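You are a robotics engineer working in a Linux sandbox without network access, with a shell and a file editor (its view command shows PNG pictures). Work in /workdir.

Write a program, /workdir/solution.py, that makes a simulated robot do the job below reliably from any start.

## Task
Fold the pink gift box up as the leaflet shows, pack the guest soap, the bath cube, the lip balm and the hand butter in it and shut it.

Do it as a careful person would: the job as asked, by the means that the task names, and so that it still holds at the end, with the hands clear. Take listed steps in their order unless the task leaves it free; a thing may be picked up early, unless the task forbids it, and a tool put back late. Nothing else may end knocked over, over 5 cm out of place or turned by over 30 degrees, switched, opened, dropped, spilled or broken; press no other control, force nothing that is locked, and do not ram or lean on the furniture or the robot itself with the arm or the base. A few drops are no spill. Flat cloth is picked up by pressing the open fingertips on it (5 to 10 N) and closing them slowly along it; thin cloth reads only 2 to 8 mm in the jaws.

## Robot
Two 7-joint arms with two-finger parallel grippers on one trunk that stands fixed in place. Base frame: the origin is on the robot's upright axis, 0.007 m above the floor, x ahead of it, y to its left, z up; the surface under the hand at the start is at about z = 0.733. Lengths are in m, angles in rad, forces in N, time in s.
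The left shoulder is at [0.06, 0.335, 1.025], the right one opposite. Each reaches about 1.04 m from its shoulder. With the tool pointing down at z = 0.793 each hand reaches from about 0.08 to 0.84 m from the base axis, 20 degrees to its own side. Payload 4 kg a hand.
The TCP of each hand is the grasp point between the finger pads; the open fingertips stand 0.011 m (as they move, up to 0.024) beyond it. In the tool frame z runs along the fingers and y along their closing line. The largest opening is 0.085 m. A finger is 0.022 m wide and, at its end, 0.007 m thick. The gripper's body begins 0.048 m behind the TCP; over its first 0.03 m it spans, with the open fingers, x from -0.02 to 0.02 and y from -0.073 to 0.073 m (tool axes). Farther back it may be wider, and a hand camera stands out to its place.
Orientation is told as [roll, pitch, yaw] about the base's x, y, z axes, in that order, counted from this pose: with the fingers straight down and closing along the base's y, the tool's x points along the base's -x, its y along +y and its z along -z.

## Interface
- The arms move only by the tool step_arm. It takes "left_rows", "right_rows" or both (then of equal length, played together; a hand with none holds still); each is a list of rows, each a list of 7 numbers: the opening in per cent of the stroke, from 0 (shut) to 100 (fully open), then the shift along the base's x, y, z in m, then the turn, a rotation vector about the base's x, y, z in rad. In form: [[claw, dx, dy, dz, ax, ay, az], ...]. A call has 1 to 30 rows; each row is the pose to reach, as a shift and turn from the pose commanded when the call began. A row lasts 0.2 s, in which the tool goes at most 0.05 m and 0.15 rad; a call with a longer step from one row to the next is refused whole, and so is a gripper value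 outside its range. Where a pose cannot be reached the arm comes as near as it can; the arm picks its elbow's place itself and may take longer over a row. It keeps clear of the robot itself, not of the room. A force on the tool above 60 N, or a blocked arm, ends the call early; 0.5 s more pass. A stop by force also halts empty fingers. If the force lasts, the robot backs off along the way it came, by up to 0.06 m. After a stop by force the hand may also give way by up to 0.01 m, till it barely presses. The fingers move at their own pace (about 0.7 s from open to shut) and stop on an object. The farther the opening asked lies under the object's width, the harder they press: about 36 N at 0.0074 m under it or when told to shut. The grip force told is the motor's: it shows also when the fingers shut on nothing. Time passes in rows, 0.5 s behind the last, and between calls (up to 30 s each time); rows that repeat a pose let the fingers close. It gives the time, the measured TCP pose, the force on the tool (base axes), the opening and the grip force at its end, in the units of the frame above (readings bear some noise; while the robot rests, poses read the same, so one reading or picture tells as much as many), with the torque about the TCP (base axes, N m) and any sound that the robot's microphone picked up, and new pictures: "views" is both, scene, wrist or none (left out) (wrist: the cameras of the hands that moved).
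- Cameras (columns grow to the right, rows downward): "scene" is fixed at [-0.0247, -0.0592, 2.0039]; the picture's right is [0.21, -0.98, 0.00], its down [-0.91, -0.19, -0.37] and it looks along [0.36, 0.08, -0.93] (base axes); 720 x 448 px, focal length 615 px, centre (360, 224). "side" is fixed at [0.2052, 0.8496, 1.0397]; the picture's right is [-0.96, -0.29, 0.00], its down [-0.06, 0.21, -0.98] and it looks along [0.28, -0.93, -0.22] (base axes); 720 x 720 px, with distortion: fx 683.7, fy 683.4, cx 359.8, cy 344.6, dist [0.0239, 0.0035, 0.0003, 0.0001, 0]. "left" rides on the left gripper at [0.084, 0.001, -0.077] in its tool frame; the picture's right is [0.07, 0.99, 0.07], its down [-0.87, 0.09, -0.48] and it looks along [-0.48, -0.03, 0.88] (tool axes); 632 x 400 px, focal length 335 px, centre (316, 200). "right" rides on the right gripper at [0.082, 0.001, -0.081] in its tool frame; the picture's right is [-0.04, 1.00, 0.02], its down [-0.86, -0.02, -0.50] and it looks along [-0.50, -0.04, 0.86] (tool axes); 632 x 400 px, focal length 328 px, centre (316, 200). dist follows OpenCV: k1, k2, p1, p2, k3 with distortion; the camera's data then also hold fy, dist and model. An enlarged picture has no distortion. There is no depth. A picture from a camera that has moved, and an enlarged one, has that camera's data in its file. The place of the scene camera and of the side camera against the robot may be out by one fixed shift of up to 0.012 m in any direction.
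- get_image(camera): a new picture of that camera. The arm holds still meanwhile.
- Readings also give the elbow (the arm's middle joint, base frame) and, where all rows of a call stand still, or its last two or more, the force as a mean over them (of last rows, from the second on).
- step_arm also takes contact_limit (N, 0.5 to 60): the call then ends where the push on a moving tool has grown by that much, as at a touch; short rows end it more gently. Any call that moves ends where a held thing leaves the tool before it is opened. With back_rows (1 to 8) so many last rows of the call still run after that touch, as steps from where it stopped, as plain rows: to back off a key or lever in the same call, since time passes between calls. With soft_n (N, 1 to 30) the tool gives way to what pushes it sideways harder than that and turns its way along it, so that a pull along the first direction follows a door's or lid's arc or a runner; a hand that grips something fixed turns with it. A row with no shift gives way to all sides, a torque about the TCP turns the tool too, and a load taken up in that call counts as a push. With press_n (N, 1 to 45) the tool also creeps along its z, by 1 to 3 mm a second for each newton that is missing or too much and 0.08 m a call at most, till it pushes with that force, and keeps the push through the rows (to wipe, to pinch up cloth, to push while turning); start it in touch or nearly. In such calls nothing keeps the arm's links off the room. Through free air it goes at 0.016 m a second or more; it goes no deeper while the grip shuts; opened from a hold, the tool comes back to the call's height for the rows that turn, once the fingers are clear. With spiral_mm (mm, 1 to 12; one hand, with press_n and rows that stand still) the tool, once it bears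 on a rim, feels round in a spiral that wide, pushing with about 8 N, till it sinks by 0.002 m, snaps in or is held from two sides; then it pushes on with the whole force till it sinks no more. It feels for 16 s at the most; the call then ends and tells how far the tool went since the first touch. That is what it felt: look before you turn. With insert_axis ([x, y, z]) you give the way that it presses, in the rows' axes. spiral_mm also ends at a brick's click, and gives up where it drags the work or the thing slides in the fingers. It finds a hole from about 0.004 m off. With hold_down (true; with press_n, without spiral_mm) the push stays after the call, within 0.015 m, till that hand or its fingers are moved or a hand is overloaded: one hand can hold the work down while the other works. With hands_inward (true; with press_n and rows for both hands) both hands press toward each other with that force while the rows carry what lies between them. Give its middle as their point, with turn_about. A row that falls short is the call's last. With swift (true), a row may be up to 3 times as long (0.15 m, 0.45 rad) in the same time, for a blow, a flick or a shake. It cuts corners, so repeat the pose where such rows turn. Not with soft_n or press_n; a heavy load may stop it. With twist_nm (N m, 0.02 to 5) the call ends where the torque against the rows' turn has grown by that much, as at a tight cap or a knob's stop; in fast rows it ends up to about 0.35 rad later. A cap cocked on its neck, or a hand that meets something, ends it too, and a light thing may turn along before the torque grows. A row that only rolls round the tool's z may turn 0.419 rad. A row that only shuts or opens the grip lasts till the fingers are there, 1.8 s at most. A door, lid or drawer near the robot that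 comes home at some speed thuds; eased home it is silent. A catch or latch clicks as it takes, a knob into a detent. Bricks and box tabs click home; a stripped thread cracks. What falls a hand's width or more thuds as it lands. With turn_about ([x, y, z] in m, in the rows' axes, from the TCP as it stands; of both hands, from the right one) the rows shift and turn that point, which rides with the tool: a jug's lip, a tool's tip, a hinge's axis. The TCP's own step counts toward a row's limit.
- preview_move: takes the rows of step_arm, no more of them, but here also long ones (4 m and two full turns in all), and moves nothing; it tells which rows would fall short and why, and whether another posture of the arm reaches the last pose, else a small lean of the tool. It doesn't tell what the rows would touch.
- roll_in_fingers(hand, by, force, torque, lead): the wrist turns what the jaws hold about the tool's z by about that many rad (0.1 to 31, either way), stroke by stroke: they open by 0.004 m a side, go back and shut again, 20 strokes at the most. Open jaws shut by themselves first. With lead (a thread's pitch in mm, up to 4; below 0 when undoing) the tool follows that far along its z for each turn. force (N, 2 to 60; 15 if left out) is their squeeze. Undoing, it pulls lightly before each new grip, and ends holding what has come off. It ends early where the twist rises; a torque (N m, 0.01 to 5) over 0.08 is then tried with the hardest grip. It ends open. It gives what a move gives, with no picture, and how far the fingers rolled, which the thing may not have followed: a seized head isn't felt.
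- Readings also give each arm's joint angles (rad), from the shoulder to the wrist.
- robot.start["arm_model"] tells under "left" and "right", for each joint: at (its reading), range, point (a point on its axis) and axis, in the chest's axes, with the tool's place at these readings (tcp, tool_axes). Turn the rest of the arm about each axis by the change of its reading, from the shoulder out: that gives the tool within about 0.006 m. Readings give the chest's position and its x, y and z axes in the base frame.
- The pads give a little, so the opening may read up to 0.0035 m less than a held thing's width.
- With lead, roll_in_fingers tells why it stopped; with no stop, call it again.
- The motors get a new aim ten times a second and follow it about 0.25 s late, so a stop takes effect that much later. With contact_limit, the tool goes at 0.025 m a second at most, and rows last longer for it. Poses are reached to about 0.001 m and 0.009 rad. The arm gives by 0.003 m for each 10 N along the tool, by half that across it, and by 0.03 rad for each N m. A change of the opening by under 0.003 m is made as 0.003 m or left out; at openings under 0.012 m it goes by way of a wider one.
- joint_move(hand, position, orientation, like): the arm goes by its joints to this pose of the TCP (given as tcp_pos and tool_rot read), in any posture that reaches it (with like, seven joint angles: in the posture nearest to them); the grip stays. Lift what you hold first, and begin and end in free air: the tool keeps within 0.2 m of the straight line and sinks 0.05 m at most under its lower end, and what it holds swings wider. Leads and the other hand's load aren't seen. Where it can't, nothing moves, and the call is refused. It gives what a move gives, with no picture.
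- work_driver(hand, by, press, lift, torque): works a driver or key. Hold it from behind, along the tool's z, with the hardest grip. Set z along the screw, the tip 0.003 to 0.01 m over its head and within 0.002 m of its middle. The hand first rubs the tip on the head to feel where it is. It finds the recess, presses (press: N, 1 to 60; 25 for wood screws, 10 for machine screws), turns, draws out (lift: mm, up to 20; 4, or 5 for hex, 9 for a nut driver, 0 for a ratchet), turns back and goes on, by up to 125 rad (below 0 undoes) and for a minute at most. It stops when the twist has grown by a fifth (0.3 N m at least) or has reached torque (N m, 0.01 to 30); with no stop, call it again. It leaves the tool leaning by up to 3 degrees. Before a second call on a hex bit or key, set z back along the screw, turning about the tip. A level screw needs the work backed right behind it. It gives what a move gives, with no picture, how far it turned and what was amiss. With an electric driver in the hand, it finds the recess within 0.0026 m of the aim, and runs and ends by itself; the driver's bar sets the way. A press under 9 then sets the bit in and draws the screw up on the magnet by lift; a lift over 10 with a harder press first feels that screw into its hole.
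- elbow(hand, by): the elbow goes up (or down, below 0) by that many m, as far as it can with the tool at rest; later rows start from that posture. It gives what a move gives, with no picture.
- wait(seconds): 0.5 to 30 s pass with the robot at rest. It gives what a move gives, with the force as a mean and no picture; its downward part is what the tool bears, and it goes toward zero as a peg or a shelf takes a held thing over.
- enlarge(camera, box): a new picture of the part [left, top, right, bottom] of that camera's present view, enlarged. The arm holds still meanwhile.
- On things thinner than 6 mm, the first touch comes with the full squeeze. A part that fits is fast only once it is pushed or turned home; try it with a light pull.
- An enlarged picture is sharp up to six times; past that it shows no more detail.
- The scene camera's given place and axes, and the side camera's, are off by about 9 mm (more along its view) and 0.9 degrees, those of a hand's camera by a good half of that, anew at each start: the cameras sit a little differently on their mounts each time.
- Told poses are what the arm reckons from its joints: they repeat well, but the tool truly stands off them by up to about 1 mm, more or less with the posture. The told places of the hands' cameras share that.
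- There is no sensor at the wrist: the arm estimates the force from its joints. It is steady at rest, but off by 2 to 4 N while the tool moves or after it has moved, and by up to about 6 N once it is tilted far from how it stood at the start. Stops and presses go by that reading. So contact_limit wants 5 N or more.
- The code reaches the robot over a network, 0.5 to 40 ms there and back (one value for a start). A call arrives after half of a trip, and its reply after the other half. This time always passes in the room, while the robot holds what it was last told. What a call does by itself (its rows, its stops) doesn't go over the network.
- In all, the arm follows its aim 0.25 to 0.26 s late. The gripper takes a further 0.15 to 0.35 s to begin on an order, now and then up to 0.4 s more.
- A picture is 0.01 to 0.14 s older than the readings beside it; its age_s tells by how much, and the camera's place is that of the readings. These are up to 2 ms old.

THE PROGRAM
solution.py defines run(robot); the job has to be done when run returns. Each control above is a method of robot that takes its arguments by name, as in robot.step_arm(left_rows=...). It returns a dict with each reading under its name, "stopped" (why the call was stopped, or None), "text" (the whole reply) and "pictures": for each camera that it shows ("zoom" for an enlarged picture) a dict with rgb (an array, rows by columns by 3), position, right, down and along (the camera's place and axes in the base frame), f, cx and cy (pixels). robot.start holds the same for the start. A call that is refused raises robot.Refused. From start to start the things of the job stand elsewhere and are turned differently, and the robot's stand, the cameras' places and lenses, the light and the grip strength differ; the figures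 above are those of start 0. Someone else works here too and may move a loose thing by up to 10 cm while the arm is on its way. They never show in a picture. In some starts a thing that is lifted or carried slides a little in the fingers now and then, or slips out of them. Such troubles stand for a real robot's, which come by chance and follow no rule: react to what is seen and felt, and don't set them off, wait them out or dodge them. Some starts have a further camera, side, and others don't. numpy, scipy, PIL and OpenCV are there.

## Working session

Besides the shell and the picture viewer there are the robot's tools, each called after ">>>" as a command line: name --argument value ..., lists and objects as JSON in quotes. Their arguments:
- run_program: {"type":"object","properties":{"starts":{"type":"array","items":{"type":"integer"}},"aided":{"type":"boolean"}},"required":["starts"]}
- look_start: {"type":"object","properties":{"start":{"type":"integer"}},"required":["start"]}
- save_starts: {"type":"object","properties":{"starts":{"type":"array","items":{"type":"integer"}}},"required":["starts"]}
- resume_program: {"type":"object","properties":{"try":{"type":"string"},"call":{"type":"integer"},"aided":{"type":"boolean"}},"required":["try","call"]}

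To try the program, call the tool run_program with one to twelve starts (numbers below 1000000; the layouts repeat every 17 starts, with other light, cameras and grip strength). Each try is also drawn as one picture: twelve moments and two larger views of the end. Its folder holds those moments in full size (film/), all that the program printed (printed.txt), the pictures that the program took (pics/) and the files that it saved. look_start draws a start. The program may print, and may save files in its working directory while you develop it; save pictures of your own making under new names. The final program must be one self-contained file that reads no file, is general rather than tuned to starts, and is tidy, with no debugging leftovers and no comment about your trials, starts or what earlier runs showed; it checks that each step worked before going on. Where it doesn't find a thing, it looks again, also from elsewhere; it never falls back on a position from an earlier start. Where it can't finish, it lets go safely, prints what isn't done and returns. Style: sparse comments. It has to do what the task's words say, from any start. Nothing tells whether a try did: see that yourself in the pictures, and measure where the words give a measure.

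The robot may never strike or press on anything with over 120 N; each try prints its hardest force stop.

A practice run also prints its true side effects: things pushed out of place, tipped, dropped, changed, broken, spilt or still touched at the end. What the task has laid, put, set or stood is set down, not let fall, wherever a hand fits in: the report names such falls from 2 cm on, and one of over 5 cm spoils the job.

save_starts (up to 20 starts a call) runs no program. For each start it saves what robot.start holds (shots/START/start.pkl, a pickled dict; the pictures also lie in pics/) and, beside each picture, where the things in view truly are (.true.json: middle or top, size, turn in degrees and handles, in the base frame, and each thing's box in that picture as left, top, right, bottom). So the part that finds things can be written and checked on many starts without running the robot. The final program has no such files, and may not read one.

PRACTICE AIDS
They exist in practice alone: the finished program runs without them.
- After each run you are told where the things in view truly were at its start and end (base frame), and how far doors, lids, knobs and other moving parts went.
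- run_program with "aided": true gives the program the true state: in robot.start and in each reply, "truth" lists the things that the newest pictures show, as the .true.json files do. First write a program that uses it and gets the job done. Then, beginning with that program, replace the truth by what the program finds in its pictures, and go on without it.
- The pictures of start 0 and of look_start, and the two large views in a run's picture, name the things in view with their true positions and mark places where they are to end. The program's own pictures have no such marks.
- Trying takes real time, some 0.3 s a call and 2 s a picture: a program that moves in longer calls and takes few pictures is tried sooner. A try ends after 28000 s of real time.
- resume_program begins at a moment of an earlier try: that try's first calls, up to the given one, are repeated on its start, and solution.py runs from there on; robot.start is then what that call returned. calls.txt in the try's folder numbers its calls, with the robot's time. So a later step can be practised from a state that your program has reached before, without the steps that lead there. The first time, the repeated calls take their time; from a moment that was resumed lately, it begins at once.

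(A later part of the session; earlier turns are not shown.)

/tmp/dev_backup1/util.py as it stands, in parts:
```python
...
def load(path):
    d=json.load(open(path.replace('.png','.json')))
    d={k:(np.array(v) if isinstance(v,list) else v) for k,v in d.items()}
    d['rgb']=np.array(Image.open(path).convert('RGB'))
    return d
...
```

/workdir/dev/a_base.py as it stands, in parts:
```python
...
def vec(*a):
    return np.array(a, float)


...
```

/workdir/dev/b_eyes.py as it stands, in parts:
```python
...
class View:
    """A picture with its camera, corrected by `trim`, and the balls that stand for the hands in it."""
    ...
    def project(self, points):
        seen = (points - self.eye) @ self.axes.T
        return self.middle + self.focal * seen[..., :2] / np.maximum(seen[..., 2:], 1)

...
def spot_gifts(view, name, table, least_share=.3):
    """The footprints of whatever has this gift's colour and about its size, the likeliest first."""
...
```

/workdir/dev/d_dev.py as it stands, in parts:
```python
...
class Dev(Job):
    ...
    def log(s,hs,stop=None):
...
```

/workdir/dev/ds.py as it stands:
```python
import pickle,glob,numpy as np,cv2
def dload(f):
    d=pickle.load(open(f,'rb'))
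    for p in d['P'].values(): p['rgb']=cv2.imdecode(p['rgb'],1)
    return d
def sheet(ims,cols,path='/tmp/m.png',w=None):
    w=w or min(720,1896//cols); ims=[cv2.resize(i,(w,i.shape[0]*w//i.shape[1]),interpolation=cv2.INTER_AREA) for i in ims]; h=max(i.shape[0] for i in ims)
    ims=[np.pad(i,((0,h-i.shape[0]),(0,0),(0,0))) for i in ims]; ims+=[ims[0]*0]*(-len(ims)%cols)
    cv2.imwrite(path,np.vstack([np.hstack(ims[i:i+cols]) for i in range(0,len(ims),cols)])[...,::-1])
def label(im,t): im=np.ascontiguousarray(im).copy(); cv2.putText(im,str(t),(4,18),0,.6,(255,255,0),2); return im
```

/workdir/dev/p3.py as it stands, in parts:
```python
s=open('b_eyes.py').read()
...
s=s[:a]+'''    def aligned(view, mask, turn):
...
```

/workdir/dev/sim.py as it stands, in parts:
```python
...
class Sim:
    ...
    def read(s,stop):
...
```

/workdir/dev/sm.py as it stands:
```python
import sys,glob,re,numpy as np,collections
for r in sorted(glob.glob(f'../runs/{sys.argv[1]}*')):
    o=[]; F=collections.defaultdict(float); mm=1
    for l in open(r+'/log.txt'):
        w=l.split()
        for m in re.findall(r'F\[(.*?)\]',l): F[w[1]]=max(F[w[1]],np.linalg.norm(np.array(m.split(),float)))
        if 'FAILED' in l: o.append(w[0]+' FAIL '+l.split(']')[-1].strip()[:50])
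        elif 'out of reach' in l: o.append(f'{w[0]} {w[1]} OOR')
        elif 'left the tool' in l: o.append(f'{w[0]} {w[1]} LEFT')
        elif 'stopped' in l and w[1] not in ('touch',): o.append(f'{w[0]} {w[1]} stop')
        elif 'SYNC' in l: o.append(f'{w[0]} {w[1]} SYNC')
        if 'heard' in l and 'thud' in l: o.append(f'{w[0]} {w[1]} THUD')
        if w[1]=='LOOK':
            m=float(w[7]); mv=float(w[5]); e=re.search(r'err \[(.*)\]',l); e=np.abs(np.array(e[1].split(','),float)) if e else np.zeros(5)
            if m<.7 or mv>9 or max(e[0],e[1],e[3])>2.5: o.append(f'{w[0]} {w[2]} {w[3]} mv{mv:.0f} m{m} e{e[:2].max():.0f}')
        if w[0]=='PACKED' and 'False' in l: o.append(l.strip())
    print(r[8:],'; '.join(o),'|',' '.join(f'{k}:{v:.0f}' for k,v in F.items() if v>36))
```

>>> run_program --starts '[305,306,310,311,312,313]' --aided true

```text
start 305: the program ran to its end; ended at 778 s after 620 calls; force stops 0; side effects: lip balm was let fall 5 cm into its place; picture: runs/050_start305/film.png
truly, at the start (base frame, m): pink gift box middle [0.409, 0.134, 0.74], turned -137.0 degrees; guest soap middle [0.45, -0.234, 0.752], turned -4.0 degrees; pink gift box inside top [0.411, 0.131, 0.741], turned -137.0 degrees; bath cube middle [0.337, -0.277, 0.754], turned -104.0 degrees; lip balm middle [0.351, -0.215, 0.752], turned -98.0 degrees; hand butter middle [0.437, -0.292, 0.754], turned -98.0 degrees; pink gift box back wall middle [0.465, 0.073, 0.74], turned to -0.0 degrees (shut 90.0, open 0.0); pink gift box lid middle [0.521, 0.014, 0.74], turned to -0.0 degrees (shut 90.0, open 0.0); pink gift box left back ear middle [0.546, 0.15, 0.74], turned to 0.0 degrees (shut 90.0, open 0.0); pink gift box right back ear middle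 [0.383, -0.001, 0.74], turned to 0.0 degrees (shut 90.0, open 0.0); pink gift box left outer wall middle [0.496, 0.216, 0.74], turned to -0.0 degrees (shut 90.0, open 0.0); pink gift box right outer wall middle [0.321, 0.052, 0.74], turned to -0.0 degrees (shut 90.0, open 0.0); pink gift box front wall middle [0.352, 0.195, 0.74], turned to 0.0 degrees (shut 90.0, open 0.0); pink gift box left lid wing middle [0.595, 0.082, 0.74], turned to 0.0 degrees (shut 90.0, open 0.0); pink gift box right lid wing middle [0.448, -0.055, 0.74], turned to 0.0 degrees (shut 90.0, open 0.0); gift tray middle [0.394, -0.253, 0.745], turned -98.0 degrees
truly, at the end (base frame, m): pink gift box middle [0.423, 0.132, 0.74], turned -91.0 degrees; guest soap middle [0.447, 0.099, 0.751], turned 88.0 degrees; pink gift box inside top [0.427, 0.132, 0.741], turned -91.0 degrees; bath cube middle [0.403, 0.097, 0.753], turned 88.0 degrees; lip balm middle [0.424, -0.157, 0.748], turned 9.0 degrees; hand butter middle [0.437, -0.292, 0.754], turned -98.0 degrees; pink gift box left lid wing middle [0.48, 0.232, 0.851], turned to 0.1 degrees (shut 90.0, open 0.0); pink gift box right lid wing middle [0.476, 0.031, 0.851], turned to 0.1 degrees (shut 90.0, open 0.0); pink gift box left wall top middle [0.425, 0.22, 0.798], turned to 92.8 degrees (shut 90.0, open 0.0); pink gift box right wall top middle [0.422, 0.045, 0.798], turned to 90.2 degrees (shut 90.0, open 0.0); pink gift box left outer wall middle [0.425, 0.223, 0.769], turned to 89.5 degrees (shut 90.0, open 0.0); pink gift box right outer wall middle [0.422, 0.041, 0.769], turned to 89.5 degrees (shut 90.0, open 0.0); pink gift box right inner wall middle [0.422, 0.048, 0.77], turned to 89.1 degrees (shut 90.0, open 0.0); pink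 gift box left inner wall middle [0.425, 0.216, 0.769], turned to 86.5 degrees (shut 90.0, open 0.0); pink gift box right front ear middle [0.391, 0.045, 0.768], turned to 89.5 degrees (shut 90.0, open 0.0); pink gift box left front ear middle [0.395, 0.22, 0.768], turned to 89.5 degrees (shut 90.0, open 0.0)
truly, parts that move: pink gift box back wall turns from 90 (shut) to 0 (open) degrees: -0 at the start, -0 to 150.2 on the way, 89.4 at the end; pink gift box lid turns from 90 (shut) to 0 (open) degrees: -0 at the start, -0.5 to 8.2 on the way, 0.6 at the end; pink gift box left back ear turns from 90 (shut) to 0 (open) degrees: 0 at the start, -32.4 to 153.4 on the way, 89.5 at the end; pink gift box right back ear turns from 90 (shut) to 0 (open) degrees: 0 at the start, -32.4 to 155.1 on the way, 89.5 at the end; pink gift box left outer wall turns from 90 (shut) to 0 (open) degrees: -0 at the start, -0.1 to 90.4 on the way, 89.5 at the end; pink gift box right outer wall turns from 90 (shut) to 0 (open) degrees: -0 at the start, -0 to 90.4 on the way, 89.5 at the end; pink gift box front wall turns from 90 (shut) to 0 (open) degrees: 0 at the start, 0 to 145.7 on the way, 89.8 at the end; pink gift box left lid wing turns from 90 (shut) to 0 (open) degrees: 0 at the start, 0 to 0.1 on the way, 0.1 at the end
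419.6 FAILED ['run', 'run', 'pack', 'put'] dropped
529.2 FAILED ['run', 'run', 'pack', 'put'] dropped
629.0 FAILED ['run', 'run', 'pack', 'put'] dropped
674.5 FAILED ['pack', 'pick', 'find_gift', 'find_gift'] the lip balm was not found
717.4 FAILED ['pack', 'pick', 'find_gift', 'find_gift'] the lip balm was not found
758.2 FAILED ['pack', 'pick', 'find_gift', 'find_gift'] the lip balm was not found
777.5 FAILED ['<module>', 'run', 'run', 'pack'] the lip balm did not get into the box
Not done: packing the lip balm, packing the hand butter, shutting the box (the lip balm did not get into the box).

start 306: the program ran to its end; ended at 706 s after 476 calls; force stops 0; side effects: none; picture: runs/050_start306/film.png
truly, at the start (base frame, m): pink gift box middle [0.401, 0.168, 0.735], turned -143.0 degrees; guest soap middle [0.443, -0.129, 0.747], turned 4.0 degrees; pink gift box inside top [0.404, 0.165, 0.736], turned -143.0 degrees; bath cube middle [0.348, -0.189, 0.749], turned -96.0 degrees; lip balm middle [0.353, -0.122, 0.747], turned -90.0 degrees; hand butter middle [0.437, -0.191, 0.748], turned -90.0 degrees; gift tray middle [0.395, -0.156, 0.739], turned -90.0 degrees; pink gift box left outer wall middle [0.497, 0.241, 0.735], turned to -0.0 degrees (shut 90.0, open 0.0); pink gift box left back ear middle [0.539, 0.171, 0.735], turned to 0.0 degrees (shut 90.0, open 0.0); pink gift box left wall top middle [0.522, 0.261, 0.735], turned to 0.0 degrees (shut 90.0, open 0.0); pink gift box left inner wall middle [0.548, 0.28, 0.735], turned to 0.0 degrees (shut 90.0, open 0.0); pink gift box back wall middle [0.452, 0.102, 0.735], turned to -0.0 degrees (shut 90.0, open 0.0); pink gift box left front ear middle [0.44, 0.3, 0.735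], turned to -0.0 degrees (shut 90.0, open 0.0); pink gift box left lid wing middle [0.582, 0.098, 0.735], turned to 0.0 degrees (shut 90.0, open 0.0); pink gift box front wall middle [0.351, 0.233, 0.735], turned to 0.0 degrees (shut 90.0, open 0.0); leaflet middle [0.766, 0.119, 0.866], turned -100.0 degrees
truly, at the end (base frame, m): pink gift box middle [0.446, 0.111, 0.735], turned -89.0 degrees; guest soap middle [0.468, 0.078, 0.746], turned 90.0 degrees; pink gift box inside top [0.45, 0.111, 0.736], turned -89.0 degrees; bath cube middle [0.425, 0.073, 0.748], turned -1.0 degrees; lip balm middle [0.428, 0.149, 0.746], turned -8.0 degrees; hand butter middle [0.469, 0.149, 0.747], turned -8.0 degrees; pink gift box right wall top middle [0.447, 0.023, 0.793], turned to 93.7 degrees (shut 90.0, open 0.0); pink gift box left wall top middle [0.444, 0.198, 0.793], turned to 87.9 degrees (shut 90.0, open 0.0); pink gift box right outer wall middle [0.447, 0.02, 0.764], turned to 89.5 degrees (shut 90.0, open 0.0); pink gift box left outer wall middle [0.444, 0.202, 0.764], turned to 89.5 degrees (shut 90.0, open 0.0); pink gift box right front ear middle [0.417, 0.022, 0.763], turned to 89.5 degrees (shut 90.0, open 0.0); pink gift box left front ear middle [0.414, 0.198, 0.763], turned to 89.5 degrees (shut 90.0, open 0.0); pink gift box left inner wall middle [0.444, 0.195, 0.765], turned to 91.4 degrees (shut 90.0, open 0.0); pink gift box right inner wall middle [0.447, 0.027, 0.764], turned to 85.6 degrees (shut 90.0, open 0.0); pink gift box left lid wing middle [0.445, 0.188, 0.769], turned to 95.2 degrees (shut 90.0, open 0.0); pink gift box right lid wing middle [0.448, 0.034, 0.77], turned to 96.5 degrees (shut 90.0, open 0.0)
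truly, parts that move: pink gift box left outer wall turns from 90 (shut) to 0 (open) degrees: -0 at the start, -0.1 to 90.4 on the way, 89.5 at the end; pink gift box left back ear turns from 90 (shut) to 0 (open) degrees: 0 at the start, -43.6 to 155.6 on the way, 90.2 at the end; pink gift box left wall top turns from 90 (shut) to 0 (open) degrees: 0 at the start, 0 to 97.9 on the way, 87.9 at the end; pink gift box left inner wall turns from 90 (shut) to 0 (open) degrees: 0 at the start, 0 to 109.7 on the way, 91.4 at the end; pink gift box back wall turns from 90 (shut) to 0 (open) degrees: -0 at the start, -0 to 152.7 on the way, 91.1 at the end; pink gift box left front ear turns from 90 (shut) to 0 (open) degrees: -0 at the start, -27.9 to 160.8 on the way, 89.5 at the end; pink gift box left lid wing turns from 90 (shut) to 0 (open) degrees: 0 at the start, 0 to 161 on the way, 95.2 at the end; pink gift box front wall turns from 90 (shut) to 0 (open) degrees: 0 at the start, 0 to 146.8 on the way, 89.3 at the end
The box is folded, packed and shut.

start 310: the program ran to its end; ended at 1055 s after 847 calls; force stops 0; side effects: none; picture: runs/050_start310/film.png
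truly, at the start (base frame, m): pink gift box middle [0.412, 0.23, 0.741], turned -106.0 degrees; guest soap middle [0.471, -0.077, 0.753], turned 24.0 degrees; pink gift box inside top [0.415, 0.229, 0.742], turned -106.0 degrees; bath cube middle [0.381, -0.171, 0.753], turned -55.0 degrees; lip balm middle [0.384, -0.102, 0.752], turned -70.0 degrees; hand butter middle [0.49, -0.141, 0.754], turned -70.0 degrees; pink gift box left back ear middle [0.52, 0.315, 0.741], turned to 0.0 degrees (shut 90.0, open 0.0); pink gift box back wall middle [0.492, 0.208, 0.741], turned to -0.0 degrees (shut 90.0, open 0.0); pink gift box left outer wall middle [0.444, 0.346, 0.741], turned to -0.0 degrees (shut 90.0, open 0.0); pink gift box left lid wing middle [0.598, 0.283, 0.741], turned to 0.0 degrees (shut 90.0, open 0.0); pink gift box left wall top middle [0.453, 0.377, 0.741], turned to 0.0 degrees (shut 90.0, open 0.0); pink gift box lid middle [0.57, 0.186, 0.741], turned to -0.0 degrees (shut 90.0, open 0.0); pink gift box left inner wall middle [0.461, 0.408, 0.741], turned to 0.0 degrees (shut 90.0, open 0.0); gift tray middle [0.436, -0.121, 0.745], turned -70.0 degrees; pink gift box left front ear middle [0.363, 0.359, 0.741], turned to -0.0 degrees (shut 90.0, open 0.0); pink gift box front wall middle [0.332, 0.253, 0.741], turned to 0.0 degrees (shut 90.0, open 0.0)
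truly, at the end (base frame, m): pink gift box middle [0.449, 0.217, 0.741], turned -90.0 degrees; guest soap middle [0.473, 0.183, 0.752], turned 89.0 degrees; pink gift box inside top [0.453, 0.217, 0.742], turned -90.0 degrees; bath cube middle [0.427, 0.18, 0.753], turned 89.0 degrees; lip balm middle [0.44, 0.002, 0.749], turned 85.0 degrees; hand butter middle [0.495, -0.137, 0.754], turned -69.0 degrees; pink gift box left lid wing middle [0.504, 0.317, 0.852], turned to 0.1 degrees (shut 90.0, open 0.0); pink gift box right lid wing middle [0.503, 0.116, 0.852], turned to 0.1 degrees (shut 90.0, open 0.0); pink gift box left wall top middle [0.449, 0.304, 0.799], turned to 91.4 degrees (shut 90.0, open 0.0); pink gift box right wall top middle [0.449, 0.129, 0.799], turned to 90.2 degrees (shut 90.0, open 0.0); pink gift box left outer wall middle [0.449, 0.308, 0.77], turned to 89.5 degrees (shut 90.0, open 0.0); pink gift box right outer wall middle [0.449, 0.125, 0.77], turned to 89.5 degrees (shut 90.0, open 0.0); pink gift box left inner wall middle [0.449, 0.3, 0.77], turned to 87.9 degrees (shut 90.0, open 0.0); pink gift box right inner wall middle [0.449, 0.133, 0.77], turned to 89.0 degrees (shut 90.0, open 0.0); pink gift box left front ear middle [0.419, 0.304, 0.768], turned to 89.5 degrees (shut 90.0, open 0.0); pink gift box right front ear middle [0.419, 0.129, 0.768], turned to 89.5 degrees (shut 90.0, open 0.0)
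truly, parts that move: pink gift box left back ear turns from 90 (shut) to 0 (open) degrees: 0 at the start, -51 to 156 on the way, 89.5 at the end; pink gift box back wall turns from 90 (shut) to 0 (open) degrees: -0 at the start, -0 to 154.5 on the way, 89.3 at the end; pink gift box left outer wall turns from 90 (shut) to 0 (open) degrees: -0 at the start, -0.1 to 90.5 on the way, 89.5 at the end; pink gift box left lid wing turns from 90 (shut) to 0 (open) degrees: 0 at the start, 0 to 0.1 on the way, 0.1 at the end; pink gift box left wall top turns from 90 (shut) to 0 (open) degrees: 0 at the start, 0 to 98.8 on the way, 91.4 at the end; pink gift box lid turns from 90 (shut) to 0 (open) degrees: -0 at the start, -5.6 to 7.4 on the way, 0.7 at the end; pink gift box left inner wall turns from 90 (shut) to 0 (open) degrees: 0 at the start, 0 to 103 on the way, 87.9 at the end; pink gift box left front ear turns from 90 (shut) to 0 (open) degrees: -0 at the start, -28.7 to 160.5 on the way, 89.5 at the end
410.9 FAILED ['run', 'run', 'pack', 'put'] dropped
683.1 FAILED ['run', 'run', 'pack', 'put'] dropped
752.4 FAILED ['hover'] an arm was stopped: stopped in row 5 (right hand): the held thing left the tool; the commanded pose is now the
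837.1 FAILED ['run', 'run', 'pack', 'put'] dropped
950.7 FAILED ['pack', 'pick', 'find_gift', 'find_gift'] the lip balm was not found
992.6 FAILED ['pack', 'pick', 'find_gift', 'find_gift'] the lip balm was not found
1034.2 FAILED ['pack', 'pick', 'find_gift', 'find_gift'] the lip balm was not found
1054.9 FAILED ['<module>', 'run', 'run', 'pack'] the lip balm did not get into the box
Not done: packing the lip balm, packing the hand butter, shutting the box (the lip balm did not get into the box).

start 311: the program ran to its end; ended at 1020 s after 768 calls; force stops 0; side effects: none; picture: runs/050_start311/film.png
truly, at the start (base frame, m): pink gift box middle [0.489, 0.091, 0.741], turned -42.0 degrees; guest soap middle [0.477, -0.267, 0.753], turned 9.0 degrees; pink gift box inside top [0.492, 0.094, 0.742], turned -42.0 degrees; bath cube middle [0.376, -0.353, 0.754], turned -150.0 degrees; lip balm middle [0.379, -0.269, 0.753], turned -85.0 degrees; hand butter middle [0.492, -0.328, 0.755], turned 161.0 degrees; pink gift box front wall middle [0.434, 0.03, 0.741], turned to 0.0 degrees (shut 90.0, open 0.0); pink gift box right front ear middle [0.518, -0.044, 0.741], turned to -0.0 degrees (shut 90.0, open 0.0); pink gift box left front ear middle [0.352, 0.104, 0.741], turned to -0.0 degrees (shut 90.0, open 0.0); pink gift box right outer wall middle [0.579, 0.011, 0.741], turned to -0.0 degrees (shut 90.0, open 0.0); pink gift box left outer wall middle [0.4, 0.171, 0.741], turned to -0.0 degrees (shut 90.0, open 0.0); pink gift box back wall middle [0.545, 0.153, 0.741], turned to -0.0 degrees (shut 90.0, open 0.0); pink gift box right wall top middle [0.603, -0.01, 0.741], turned to 0.0 degrees (shut 90.0, open 0.0); pink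 gift box left wall top middle [0.375, 0.193, 0.741], turned to 0.0 degrees (shut 90.0, open 0.0); pink gift box right back ear middle [0.626, 0.078, 0.741], turned to 0.0 degrees (shut 90.0, open 0.0); pink gift box left back ear middle [0.461, 0.226, 0.741], turned to 0.0 degrees (shut 90.0, open 0.0)
truly, at the end (base frame, m): pink gift box middle [0.447, 0.11, 0.741], turned -89.0 degrees; guest soap middle [0.47, 0.076, 0.752], turned 90.0 degrees; pink gift box inside top [0.451, 0.11, 0.742], turned -89.0 degrees; bath cube middle [0.425, 0.073, 0.753], turned 0.0 degrees; lip balm middle [0.426, 0.147, 0.752], turned -130.0 degrees; hand butter middle [0.469, 0.148, 0.754], turned -40.0 degrees; pink gift box left wall top middle [0.445, 0.198, 0.799], turned to 91.6 degrees (shut 90.0, open 0.0); pink gift box right wall top middle [0.449, 0.022, 0.799], turned to 90.8 degrees (shut 90.0, open 0.0); pink gift box left outer wall middle [0.445, 0.201, 0.77], turned to 89.5 degrees (shut 90.0, open 0.0); pink gift box right outer wall middle [0.449, 0.019, 0.77], turned to 89.5 degrees (shut 90.0, open 0.0); pink gift box left front ear middle [0.414, 0.197, 0.769], turned to 89.5 degrees (shut 90.0, open 0.0); pink gift box left inner wall middle [0.445, 0.194, 0.77], turned to 87.7 degrees (shut 90.0, open 0.0); pink gift box left lid wing middle [0.446, 0.188, 0.775], turned to 94.0 degrees (shut 90.0, open 0.0); pink gift box right front ear middle [0.418, 0.022, 0.769], turned to 89.5 degrees (shut 90.0, open 0.0); pink gift box right inner wall middle [0.449, 0.026, 0.77], turned to 88.5 degrees (shut 90.0, open 0.0); pink gift box right lid wing middle [0.45, 0.032, 0.775], turned to 94.5 degrees (shut 90.0, open 0.0)
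truly, parts that move: pink gift box front wall turns from 90 (shut) to 0 (open) degrees: 0 at the start, 0 to 146.8 on the way, 89.3 at the end; pink gift box right front ear turns from 90 (shut) to 0 (open) degrees: -0 at the start, -27.9 to 156.6 on the way, 89.5 at the end; pink gift box left front ear turns from 90 (shut) to 0 (open) degrees: -0 at the start, -27.9 to 158.5 on the way, 89.5 at the end; pink gift box right outer wall turns from 90 (shut) to 0 (open) degrees: -0 at the start, -0 to 90.4 on the way, 89.5 at the end; pink gift box left outer wall turns from 90 (shut) to 0 (open) degrees: -0 at the start, -0.1 to 90.4 on the way, 89.5 at the end; pink gift box back wall turns from 90 (shut) to 0 (open) degrees: -0 at the start, -0 to 149.6 on the way, 91.1 at the end; pink gift box right wall top turns from 90 (shut) to 0 (open) degrees: 0 at the start, 0 to 97.4 on the way, 90.8 at the end; pink gift box left wall top turns from 90 (shut) to 0 (open) degrees: 0 at the start, 0 to 98.2 on the way, 91.6 at the end
410.7 FAILED ['run', 'run', 'pack', 'put'] dropped
519.1 FAILED ['run', 'run', 'pack', 'put'] dropped
622.5 FAILED ['run', 'run', 'pack', 'put'] dropped
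774.2 FAILED ['run', 'run', 'pack', 'put'] dropped
The box is folded, packed and shut.

start 312: the program ran to its end; ended at 624 s after 444 calls; force stops 0; side effects: bath cube was let fall 5 cm into its place; picture: runs/050_start312/film.png
truly, at the start (base frame, m): pink gift box middle [0.412, 0.363, 0.749], turned -58.0 degrees; guest soap middle [0.44, -0.006, 0.762], turned 6.0 degrees; pink gift box inside top [0.415, 0.365, 0.751], turned -58.0 degrees; bath cube middle [0.345, -0.067, 0.764], turned -94.0 degrees; lip balm middle [0.347, -0.004, 0.761], turned -88.0 degrees; hand butter middle [0.437, -0.066, 0.763], turned -88.0 degrees; pink gift box back wall middle [0.482, 0.407, 0.749], turned to -0.0 degrees (shut 90.0, open 0.0); pink gift box lid middle [0.551, 0.45, 0.749], turned to -0.0 degrees (shut 90.0, open 0.0); pink gift box left back ear middle [0.422, 0.5, 0.749], turned to 0.0 degrees (shut 90.0, open 0.0); pink gift box right back ear middle [0.54, 0.312, 0.749], turned to 0.0 degrees (shut 90.0, open 0.0); pink gift box left lid wing middle [0.498, 0.536, 0.749], turned to 0.0 degrees (shut 90.0, open 0.0); pink gift box right lid wing middle [0.605, 0.365, 0.749], turned to 0.0 degrees (shut 90.0, open 0.0); pink gift box left outer wall middle [0.348, 0.465, 0.749], turned to -0.0 degrees (shut 90.0, open 0.0); pink gift box right outer wall middle [0.476, 0.261, 0.749], turned to -0.0 degrees (shut 90.0, open 0.0); pink gift box front wall middle [0.342, 0.319, 0.749], turned to 0.0 degrees (shut 90.0, open 0.0); pink gift box tuck flap middle [0.617, 0.492, 0.749], turned to -0.0 degrees (shut 90.0, open 0.0)
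truly, at the end (base frame, m): 
truly, parts that move: pink gift box back wall turns from 90 (shut) to 0 (open) degrees: -0 at the start, -0 to 150.8 on the way, 90.6 at the end; pink gift box lid turns from 90 (shut) to 0 (open) degrees: -0 at the start, -0.1 to 86.2 on the way, 86.2 at the end; pink gift box left back ear turns from 90 (shut) to 0 (open) degrees: 0 at the start, -36 to 155.8 on the way, 89.5 at the end; pink gift box right back ear turns from 90 (shut) to 0 (open) degrees: 0 at the start, -36 to 156.4 on the way, 89.5 at the end; pink gift box left lid wing turns from 90 (shut) to 0 (open) degrees: 0 at the start, 0 to 0.1 on the way, 0.1 at the end; pink gift box right lid wing turns from 90 (shut) to 0 (open) degrees: 0 at the start, -23.3 to 1.2 on the way, -23.3 at the end; pink gift box left outer wall turns from 90 (shut) to 0 (open) degrees: -0 at the start, -0.1 to 90.3 on the way, 89.5 at the end; pink gift box right outer wall turns from 90 (shut) to 0 (open) degrees: -0 at the start, -0 to 90.4 on the way, 89.5 at the end
436.4 FAILED ['run', 'run', 'pack', 'put'] dropped
595.0 FAILED ['run', 'run', 'pack', 'put'] dropped
623.7 FAILED ['packed', 'look', 'look'] the box does not look as it should
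Not done: packing the bath cube, packing the lip balm, packing the hand butter, shutting the box (the box does not look as it should).

start 313: the program ran to its end; ended at 914 s after 717 calls; force stops 0; side effects: none; picture: runs/050_start313/film.png
truly, at the start (base frame, m): pink gift box middle [0.441, 0.19, 0.735], turned -94.0 degrees; guest soap middle [0.48, -0.123, 0.747], turned 8.0 degrees; pink gift box inside top [0.445, 0.189, 0.736], turned -94.0 degrees; bath cube middle [0.388, -0.188, 0.748], turned -92.0 degrees; lip balm middle [0.388, -0.123, 0.747], turned -86.0 degrees; hand butter middle [0.479, -0.184, 0.749], turned -86.0 degrees; pink gift box back wall middle [0.524, 0.184, 0.735], turned to -0.0 degrees (shut 90.0, open 0.0); pink gift box lid middle [0.605, 0.179, 0.735], turned to -0.0 degrees (shut 90.0, open 0.0); pink gift box right back ear middle [0.515, 0.074, 0.735], turned to 0.0 degrees (shut 90.0, open 0.0); pink gift box left back ear middle [0.529, 0.295, 0.735], turned to 0.0 degrees (shut 90.0, open 0.0); pink gift box right lid wing middle [0.599, 0.079, 0.735], turned to 0.0 degrees (shut 90.0, open 0.0); pink gift box right outer wall middle [0.433, 0.07, 0.735], turned to -0.0 degrees (shut 90.0, open 0.0); pink gift box left lid wing middle [0.612, 0.28, 0.735], turned to 0.0 degrees (shut 90.0, open 0.0); pink gift box left outer wall middle [0.448, 0.309, 0.735], turned to -0.0 degrees (shut 90.0, open 0.0); pink gift box front wall middle [0.358, 0.195, 0.735], turned to 0.0 degrees (shut 90.0, open 0.0); pink gift box right wall top middle [0.431, 0.037, 0.735], turned to 0.0 degrees (shut 90.0, open 0.0)
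truly, at the end (base frame, m): pink gift box middle [0.438, 0.206, 0.735], turned -90.0 degrees; guest soap middle [0.46, 0.173, 0.746], turned 89.0 degrees; pink gift box inside top [0.442, 0.206, 0.736], turned -90.0 degrees; bath cube middle [0.415, 0.168, 0.747], turned 178.0 degrees; lip balm middle [0.427, -0.012, 0.742], turned 142.0 degrees; hand butter middle [0.479, -0.185, 0.749], turned -86.0 degrees; pink gift box left lid wing middle [0.493, 0.306, 0.846], turned to 0.1 degrees (shut 90.0, open 0.0); pink gift box right lid wing middle [0.493, 0.105, 0.846], turned to 0.1 degrees (shut 90.0, open 0.0); pink gift box left wall top middle [0.438, 0.294, 0.793], turned to 81.6 degrees (shut 90.0, open 0.0); pink gift box right wall top middle [0.438, 0.118, 0.793], turned to 87.6 degrees (shut 90.0, open 0.0); pink gift box left outer wall middle [0.438, 0.297, 0.764], turned to 89.6 degrees (shut 90.0, open 0.0); pink gift box left inner wall middle [0.438, 0.29, 0.765], turned to 97.6 degrees (shut 90.0, open 0.0); pink gift box right outer wall middle [0.438, 0.115, 0.764], turned to 89.5 degrees (shut 90.0, open 0.0); pink gift box left front ear middle [0.407, 0.293, 0.763], turned to 89.5 degrees (shut 90.0, open 0.0); pink gift box right inner wall middle [0.438, 0.122, 0.765], turned to 91.7 degrees (shut 90.0, open 0.0); pink gift box left back ear middle [0.468, 0.293, 0.763], turned to 89.5 degrees (shut 90.0, open 0.0)
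truly, parts that move: pink gift box back wall turns from 90 (shut) to 0 (open) degrees: -0 at the start, -0 to 156.2 on the way, 89 at the end; pink gift box lid turns from 90 (shut) to 0 (open) degrees: -0 at the start, -9.1 to 7.8 on the way, 0.4 at the end; pink gift box right back ear turns from 90 (shut) to 0 (open) degrees: 0 at the start, -55.8 to 157.3 on the way, 89.5 at the end; pink gift box left back ear turns from 90 (shut) to 0 (open) degrees: 0 at the start, -55.8 to 156.1 on the way, 89.5 at the end; pink gift box right lid wing turns from 90 (shut) to 0 (open) degrees: 0 at the start, 0 to 0.1 on the way, 0.1 at the end; pink gift box right outer wall turns from 90 (shut) to 0 (open) degrees: -0 at the start, -0 to 90.5 on the way, 89.5 at the end; pink gift box left lid wing turns from 90 (shut) to 0 (open) degrees: 0 at the start, 0 to 0.1 on the way, 0.1 at the end; pink gift box left outer wall turns from 90 (shut) to 0 (open) degrees: -0 at the start, -0.1 to 90.4 on the way, 89.6 at the end
433.4 FAILED ['run', 'run', 'pack', 'put'] dropped
566.6 FAILED ['run', 'run', 'pack', 'put'] dropped
694.4 FAILED ['run', 'run', 'pack', 'put'] dropped
807.7 FAILED ['pack', 'pick', 'find_gift', 'find_gift'] the lip balm was not found
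849.0 FAILED ['pack', 'pick', 'find_gift', 'find_gift'] the lip balm was not found
891.7 FAILED ['pack', 'pick', 'find_gift', 'find_gift'] the lip balm was not found
913.9 FAILED ['<module>', 'run', 'run', 'pack'] the lip balm did not get into the box
Not done: packing the lip balm, packing the hand butter, shutting the box (the lip balm did not get into the box).
```

```bash
cd /workdir/dev; cat > pk.sh <<'E'
for r in "$@"; do echo "== $r"; sed -n '/^GIFT/,$p' ../runs/$r/log.txt | grep -E "^(GIFT|GRASP|ASIDE|DROP|PACKED)|stopped|box\[|moved [1-9][0-9]" | sed -E 's/guest |bath |lip |hand //; s/stopped in row [0-9]+ \(right hand\): //; s/; the commanded.*//; s/ reach [0-9]+//; s/(force on the tool).*/force/' | cut -c1-130; done
E
chmod +x pk.sh; ./pk.sh 050_start305 050_start310 050_start312 050_start313; python3 sm.py 050_start306
```

```text
== 050_start305
GIFT d33 soap [365 32] 51x34x20 flat err [1 -0] z14 tilt 0
GRASP spin 93 w 51 gap 52 True
DROP soap drop 135
PACKED soap False [135 -11 10]
GIFT d41 soap [135 -11] 51x33x20 flat err [0 0] z10 tilt 0
GRASP spin 90 w 33 gap 34 True
ASIDE 40
456.6 set_aside Re[-1 1 5]F[-3 -2 1] the force
GIFT d46 soap [210 -10] 50x32x20 flat err [0 -0] z10 tilt 0
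GIFT d50 soap [210 -10] 50x32x20 flat err [0 -0] z10 tilt 0
GRASP spin 0 w 50 gap 52 True
PACKED soap True [33 24 13]
GIFT d55 cube [410 -81] 33x32x23 flat err [1 -1] z16 tilt 0
GRASP spin 103 w 32 gap 32 True
DROP cube drop 105
PACKED cube False [117 -12 12]
GIFT d63 cube [118 -13] 33x32x23 flat err [1 1] z12 tilt 180
GRASP spin 90 w 33 gap 33 True
ASIDE 40
569.2 set_aside Re[1 -0 5]F[-1 -0 0] the force
GIFT d68 cube [211 -10] 32x32x23 flat err [0 -1] z12 tilt 180
GRASP spin 92 w 32 gap 32 True
598.3 put Re[-0 -0 3]F[-1 -2 0] the force
PACKED cube True [36 -20 15]
GIFT d73 balm [348 -67] 36x36x18 flat err [-0 -1] z14 tilt 0
GRASP spin 75 w 36 gap 37 True
DROP balm drop 230
PACKED balm False [290 6 10]
PACKED balm False [290 5 10]
PACKED balm False [290 5 10]
PACKED balm False [290 5 10]
== 050_start310
GIFT d33 soap [293 22] 53x35x20 flat err [-0 -0] z15 tilt 0
GRASP spin 66 w 53 gap 53 True
DROP soap drop 150
PACKED soap False [150 -12 11]
GIFT d41 soap [150 -13] 53x34x20 flat err [1 -0] z11 tilt 0
GIFT d45 soap [139 -71] 52x34x20 flat err [1 1] z11 tilt 0
GRASP spin 90 w 35 gap 34 True
ASIDE 40
463.7 set_aside Re[-1 0 4]F[-0 1 -0] the force
GIFT d49 soap [211 -9] 52x34x20 flat err [0 1] z11 tilt 0
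GRASP spin 90 w 34 gap 34 True
ASIDE -14
488.0 set_aside Re[-1 1 4]F[-1 0 -1] the force
GIFT d53 soap [212 -10] 52x34x20 flat err [0 1] z11 tilt 0
GRASP spin 90 w 34 gap 34 True
ASIDE -14
512.3 set_aside Re[-0 0 4]F[-1 -0 1] the force
GIFT d57 soap [212 -11] 53x34x20 flat err [-0 1] z11 tilt 0
GRASP spin 90 w 34 gap 34 True
ASIDE -14
535.9 set_aside Re[0 -0 4]F[-1 -1 0] the force
GIFT d61 soap [212 -11] 53x34x20 flat err [0 0] z11 tilt 0
GRASP spin 89 w 34 gap 34 True
ASIDE -14
559.5 set_aside Re[-0 0 5]F[0 -0 -1] the force
GIFT d65 soap [212 -10] 52x34x20 flat err [0 1] z11 tilt 0
GRASP spin 90 w 34 gap 34 True
ASIDE -14
583.0 set_aside Re[0 -1 5]F[-1 1 0] the force
GIFT d69 soap [213 -11] 53x34x20 flat err [1 0] z11 tilt 0
GRASP spin 90 w 34 gap 34 True
ASIDE -14
606.2 set_aside Re[0 1 4]F[0 -1 -0] the force
GIFT d73 soap [212 -9] 52x34x20 flat err [1 0] z11 tilt 0
GRASP spin 90 w 34 gap 34 True
ASIDE -14
627.9 set_aside Re[-0 -1 4]F[-1 1 -0] the force
GIFT d77 soap [213 -12] 53x34x20 flat err [1 1] z11 tilt 0
GRASP spin -0 w 53 gap 53 True
PACKED soap True [33 24 14]
GIFT d82 cube [387 -69] 33x33x23 flat err [1 0] z15 tilt 0
GRASP spin 56 w 33 gap 32 True
DROP cube drop 180
PACKED cube False [179 -11 12]
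GIFT d90 cube [180 -11] 31x31x23 flat err [0 0] z12 tilt 0
GRASP spin 90 w 32 gap 32 True
ASIDE 40
722.2 set_aside Re[-0 0 4]F[-1 2 0] the force
GIFT d94 cube [211 -10] 31x30x23 flat err [1 -0] z12 tilt 0
GIFT d97 cube [212 -10] 31x30x23 flat err [1 0] z12 tilt 0
GRASP spin 92 w 30 gap 32 True
752.4 put Re[166 11 -40]F[-1 1 -0] Rrot[11 2 -74] the held thing left the tool
752.4 FAILED ['hover'] an arm was stopped: the held thing left the tool
PACKED cube False [206 -9 12]
GIFT d104 cube [207 -10] 31x31x23 flat err [1 1] z12 tilt 0
GIFT d107 cube [207 -10] 31x31x23 flat err [1 1] z12 tilt 0
GRASP spin 76 w 31 gap 32 True
807.2 put Re[0 -0 4]F[-0 1 1] the force
PACKED cube True [36 -22 15]
GIFT d112 balm [315 -60] 38x37x18 flat err [1 -0] z14 tilt 0
GRASP spin 80 w 38 gap 38 True
DROP balm drop 135
PACKED balm False [134 -44 20]
GIFT d121 balm [136 -44] 36x18x35 FIT err [1 2] z20 tilt 85
GRASP spin 90 w 22 gap 19 True
ASIDE 40
883.7 set_aside Re[-0 -1 4]F[-2 2 -0] the force
GIFT d126 balm [213 2] 36x18x35 FIT err [-10 2] z20 tilt 94
GIFT d130 balm [213 2] 36x18x35 FIT err [-10 2] z20 tilt 94
GRASP spin 6 w 36 gap 38 True
ASIDE 50
PACKED balm False [214 -9 11]
PACKED balm False [214 -8 11]
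PACKED balm False [214 -9 11]
== 050_start312
GIFT d33 soap [295 56] 53x35x20 flat err [1 0] z15 tilt 0
GRASP spin 83 w 53 gap 53 True
433.2 put Re[-1 -0 8]F[2 -0 1] the force
434.2 put Re[-1 -1 3]F[1 -1 5] Rrot[1 6 0] the force
DROP soap tumble 170
PACKED soap False [172 -35 18]
GIFT d42 soap [173 -34] 56x20x36 FIT err [-0 1] z18 tilt 90
GRASP spin 90 w 57 gap 54 True
ASIDE 40
482.3 set_aside Re[-0 -1 4]F[2 -1 0] the force
GIFT d47 soap [212 -10] 56x20x36 FIT err [0 1] z18 tilt 90
GRASP spin 95 w 56 gap 53 True
ASIDE 50
511.1 set_aside Re[-1 0 7]F[1 -1 2] the force
GIFT d51 soap [218 -9] 53x35x20 flat err [1 1] z17 tilt 154
GIFT d54 soap [211 61] 53x35x20 flat err [0 1] z10 tilt 180
533.3 pick Re[-3 3 9]F[2 1 15] Rrot[-1 -3 -0] box[-1 -0 3 0 1]
535.8 grasp Re[-7 5 17]F[3 1 37] Rrot[-1 -5 -0] box[-1 -0 3 0 1]
537.0 grasp Re[-8 6 41]F[2 -1 -5] Rrot[-0 -6 -0] the force
GRASP spin 91 w 53 gap 67 False
GIFT d57 soap [212 61] 53x35x20 flat err [0 1] z10 tilt 180
548.1 pick box[-2 -3 1 -2 0]
549.1 pick box[-2 -3 1 -2 0]
549.9 grasp box[-2 -3 1 -2 0]
551.8 grasp box[-2 -3 2 -3 0]
553.3 grasp box[-2 -3 1 -3 0]
GRASP spin 89 w 53 gap 53 True
558.8 put box[-59 -58 1 -26 0] bw=91 l=5
559.5 put Re[-0 0 2]F[2 -1 8] box[-59 -58 1 -26 0]
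560.6 put box[-51 -58 49 -10 64] l=82 rlG=-20 rwt=95 riw=85
562.1 put Re[-1 4 34]F[-0 -1 4] box[-51 -55 51 -10 69] l=86 rlG=-23 the force
563.4 put box[-51 -55 51 -10 69]
564.5 put box[-51 -55 51 -10 69]
565.6 packed box[-51 -55 51 -10 69]
566.6 packed box[-51 -55 51 -10 69]
571.3 packed box[-51 -55 51 -10 69]
572.1 packed box[-51 -55 51 -10 69]
573.1 packed box[-51 -55 51 -10 69]
574.3 packed box[-51 -55 51 -10 69]
574.3 LOOK d61 packed moved 94 match 0.40 l~-2 rlG~0 riw~90 err [-0.1, 23.8, 50.7, -9.8, 69.0]
PACKED soap True [83 104 48]
576.8 overlook box[-0 24 51 -10 69]
577.9 overlook box[-0 24 51 -10 69]
579.0 overlook box[-0 24 51 -10 69]
580.0 overlook box[-0 24 51 -10 69]
GIFT d63 cube [409 40] 34x33x23 flat err [1 1] z17 tilt 0
582.5 pick box[-0 24 51 -10 69]
583.5 pick box[-0 24 51 -10 69]
584.4 grasp box[-0 24 51 -10 69]
586.4 grasp box[-0 24 51 -10 69]
588.4 grasp box[-0 24 51 -10 69]
GRASP spin 93 w 33 gap 33 True
592.2 put box[-0 24 51 -10 69]
593.7 put box[-0 24 51 -10 69]
595.0 put box[-0 24 51 -10 69]
DROP cube drop 180
596.8 let_go box[-0 24 51 -10 69]
597.5 let_go box[-0 24 51 -10 69]
598.4 let_go box[-0 24 51 -10 69]
600.3 let_go box[-0 24 51 -10 69]
601.0 let_go box[-0 24 51 -10 69]
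604.1 let_go box[-0 24 51 -10 69]
605.2 pack box[-0 24 51 -10 69]
606.2 pack box[-0 24 51 -10 69]
607.5 pack box[-0 24 51 -10 69]
611.1 pack box[-0 23 51 -10 69]
613.4 packed box[-0 23 51 -10 69]
614.4 packed box[-0 23 51 -10 69]
615.4 packed box[-0 23 51 -10 69]
616.4 packed box[-0 23 51 -10 69]
621.4 packed box[-0 23 51 -10 69]
622.4 packed box[-0 23 51 -10 69]
623.7 packed box[-0 23 51 -10 69]
== 050_start313
GIFT d34 soap [328 41] 55x36x20 flat err [0 -0] z15 tilt 0
GRASP spin 82 w 55 gap 54 True
DROP soap drop 180
PACKED soap False [179 -11 11]
GIFT d41 soap [181 -12] 52x34x20 flat err [1 2] z11 tilt 0
GRASP spin 90 w 35 gap 35 True
ASIDE 40
473.2 set_aside Re[-1 1 4]F[-0 0 2] the force
GIFT d45 soap [210 -9] 52x34x20 flat err [-0 1] z11 tilt 0
GIFT d48 soap [210 -9] 52x34x20 flat err [-0 1] z11 tilt 0
GRASP spin 89 w 34 gap 34 True
ASIDE -14
506.0 set_aside Re[-1 0 5]F[-2 1 -0] the force
GIFT d52 soap [212 -11] 52x34x20 flat err [0 1] z11 tilt 0
GRASP spin 0 w 52 gap 54 True
PACKED soap True [32 22 14]
GIFT d57 cube [394 -51] 36x35x23 flat err [2 1] z16 tilt 0
GRASP spin 92 w 35 gap 35 True
562.6 put Re[1 -1 7]F[-1 -0 2] the force
DROP cube tumble 118
PACKED cube False [123 -35 19]
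GIFT d66 cube [125 -35] 34x23x34 FIT err [1 1] z19 tilt 90
GRASP spin 90 w 35 gap 35 True
ASIDE 40
606.7 set_aside Re[-1 1 4]F[0 1 1] the force
GIFT d71 cube [212 -10] 34x23x34 FIT err [1 2] z19 tilt 90
GRASP spin 90 w 34 gap 35 True
ASIDE 50
634.0 set_aside Re[-0 -0 7]F[1 1 2] the force
GIFT d75 cube [221 -10] 35x35x23 flat err [-0 3] z19 tilt 154
GRASP spin 89 w 35 gap 35 True
662.2 put Re[1 -0 4]F[-1 0 1] the force
PACKED cube True [37 -23 15]
GIFT d80 balm [328 -50] 38x37x18 flat err [1 -0] z15 tilt 0
GRASP spin 82 w 38 gap 38 True
691.0 put Re[-1 0 9]F[1 1 2] the force
DROP balm tumble 170
PACKED balm False [176 -42 21]
GIFT d89 balm [176 -42] 36x18x35 FIT err [0 0] z21 tilt 85
GRASP spin 90 w 38 gap 40 True
ASIDE 40
738.6 set_aside Re[0 1 4]F[0 1 2] the force
GIFT d94 balm [204 15] 36x18x35 FIT err [1 1] z21 tilt 85
GIFT d98 balm [204 15] 36x18x35 FIT err [1 1] z21 tilt 85
GRASP spin 66 w 36 gap 38 True
ASIDE 50
783.8 set_aside Re[1 -0 6]F[1 0 2] Rgap38.0 the force
PACKED balm False [217 -11 10]
PACKED balm False [217 -11 10]
PACKED balm False [217 -11 10]
050_start306 80.2 d11 ck_crease mv5 m0.92 e3; 453.0 put stop | 
```

```bash
cd /workdir/dev; grep -h "GRASP spin -\?[06] " ../runs/050*/log.txt; cat > g6.py <<'E'
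from ds import *
import sys
for f in ('a_base.py','b_eyes.py','c_job.py'): exec(open(f).read())
ims=[]
for r,t0,t1,n in (('050_start305',645,675,'lip balm'),('050_start310',925,951,'lip balm'),('050_start313',785,808,'lip balm')):
    for f in sorted(glob.glob(f'../runs/{r}/d*.pkl')):
        d=pickle.load(open(f,'rb'))
        if not t0<d['r']['t']<t1 or 'right' not in d['P']: continue
        d=dload(f); v=View('right',d['P']['right'],d['trims']['right'],np.zeros((1,4))); c=vec(*d['T'][n]['centre'])*1000; u,w=v.project(c).astype(int)
        if not(0<u<632 and 0<w<400): continue
        S=spot_gifts(v,n,d['box']['z'],.01); im=np.pad(d['P']['right']['rgb'],((50,50),(50,50),(0,0)))[w:w+100,u:u+100]
        ims.append(label(cv2.resize(im,(237,237),interpolation=cv2.INTER_CUBIC),f"{r[-3:]} {f[-7:-4]} {np.linalg.norm((v.eye-c)[:2]):.0f} n{len(S)}"))
        print(f[8:],d['fn'],(v.eye-c).round(),[(round(s.length),round(s.width),round(float(s.off_hue),2),(s.place-c[:2]).round()) for s in S])
sheet(ims,8)
E
python3 g6.py
```

```text
GRASP spin 0 w 50 gap 52 reach 132 True
GRASP spin -0 w 53 gap 53 reach 208 True
GRASP spin 6 w 36 gap 38 reach 223 True
GRASP spin -0 w 60 gap 61 reach 168 True
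GRASP spin 0 w 52 gap 54 reach 193 True
050_start305/d079.pkl overlook [ -8. -61. 220.] [(24, 6, 0.67, array([  4., -18.]))]
050_start305/d081.pkl overlook [-35.  68. 219.] []
050_start305/d083.pkl overlook [113. -43. 219.] [(30, 10, 0.52, array([20., -7.]))]
050_start305/d084.pkl overlook [ 19.  -8. 219.] []
050_start305/d088.pkl overlook [-47. -62. 219.] [(18, 3, 0.74, array([ -3., -19.]))]
050_start310/d132.pkl set_aside [ -1.  33. 291.] []
050_start310/d133.pkl overlook [   9. -144.  218.] [(24, 5, 0.65, array([  1., -24.]))]
050_start310/d135.pkl overlook [-22. -14. 219.] []
050_start310/d137.pkl overlook [ 128. -124.  218.] [(27, 7, 0.59, array([ 19., -18.]))]
050_start310/d141.pkl overlook [ -32. -144.  219.] [(21, 4, 0.7, array([ -4., -24.]))]
050_start313/d100.pkl set_aside [  3.  40. 286.] []
050_start313/d101.pkl overlook [  13. -137.  212.] [(24, 5, 0.74, array([  7., -23.]))]
050_start313/d103.pkl overlook [-17.  -8. 212.] []
050_start313/d105.pkl overlook [ 133. -118.  212.] [(28, 8, 0.59, array([ 21., -18.]))]
050_start313/d109.pkl overlook [ -27. -138.  212.] [(26, 6, 0.8, array([ -3., -24.]))]
```

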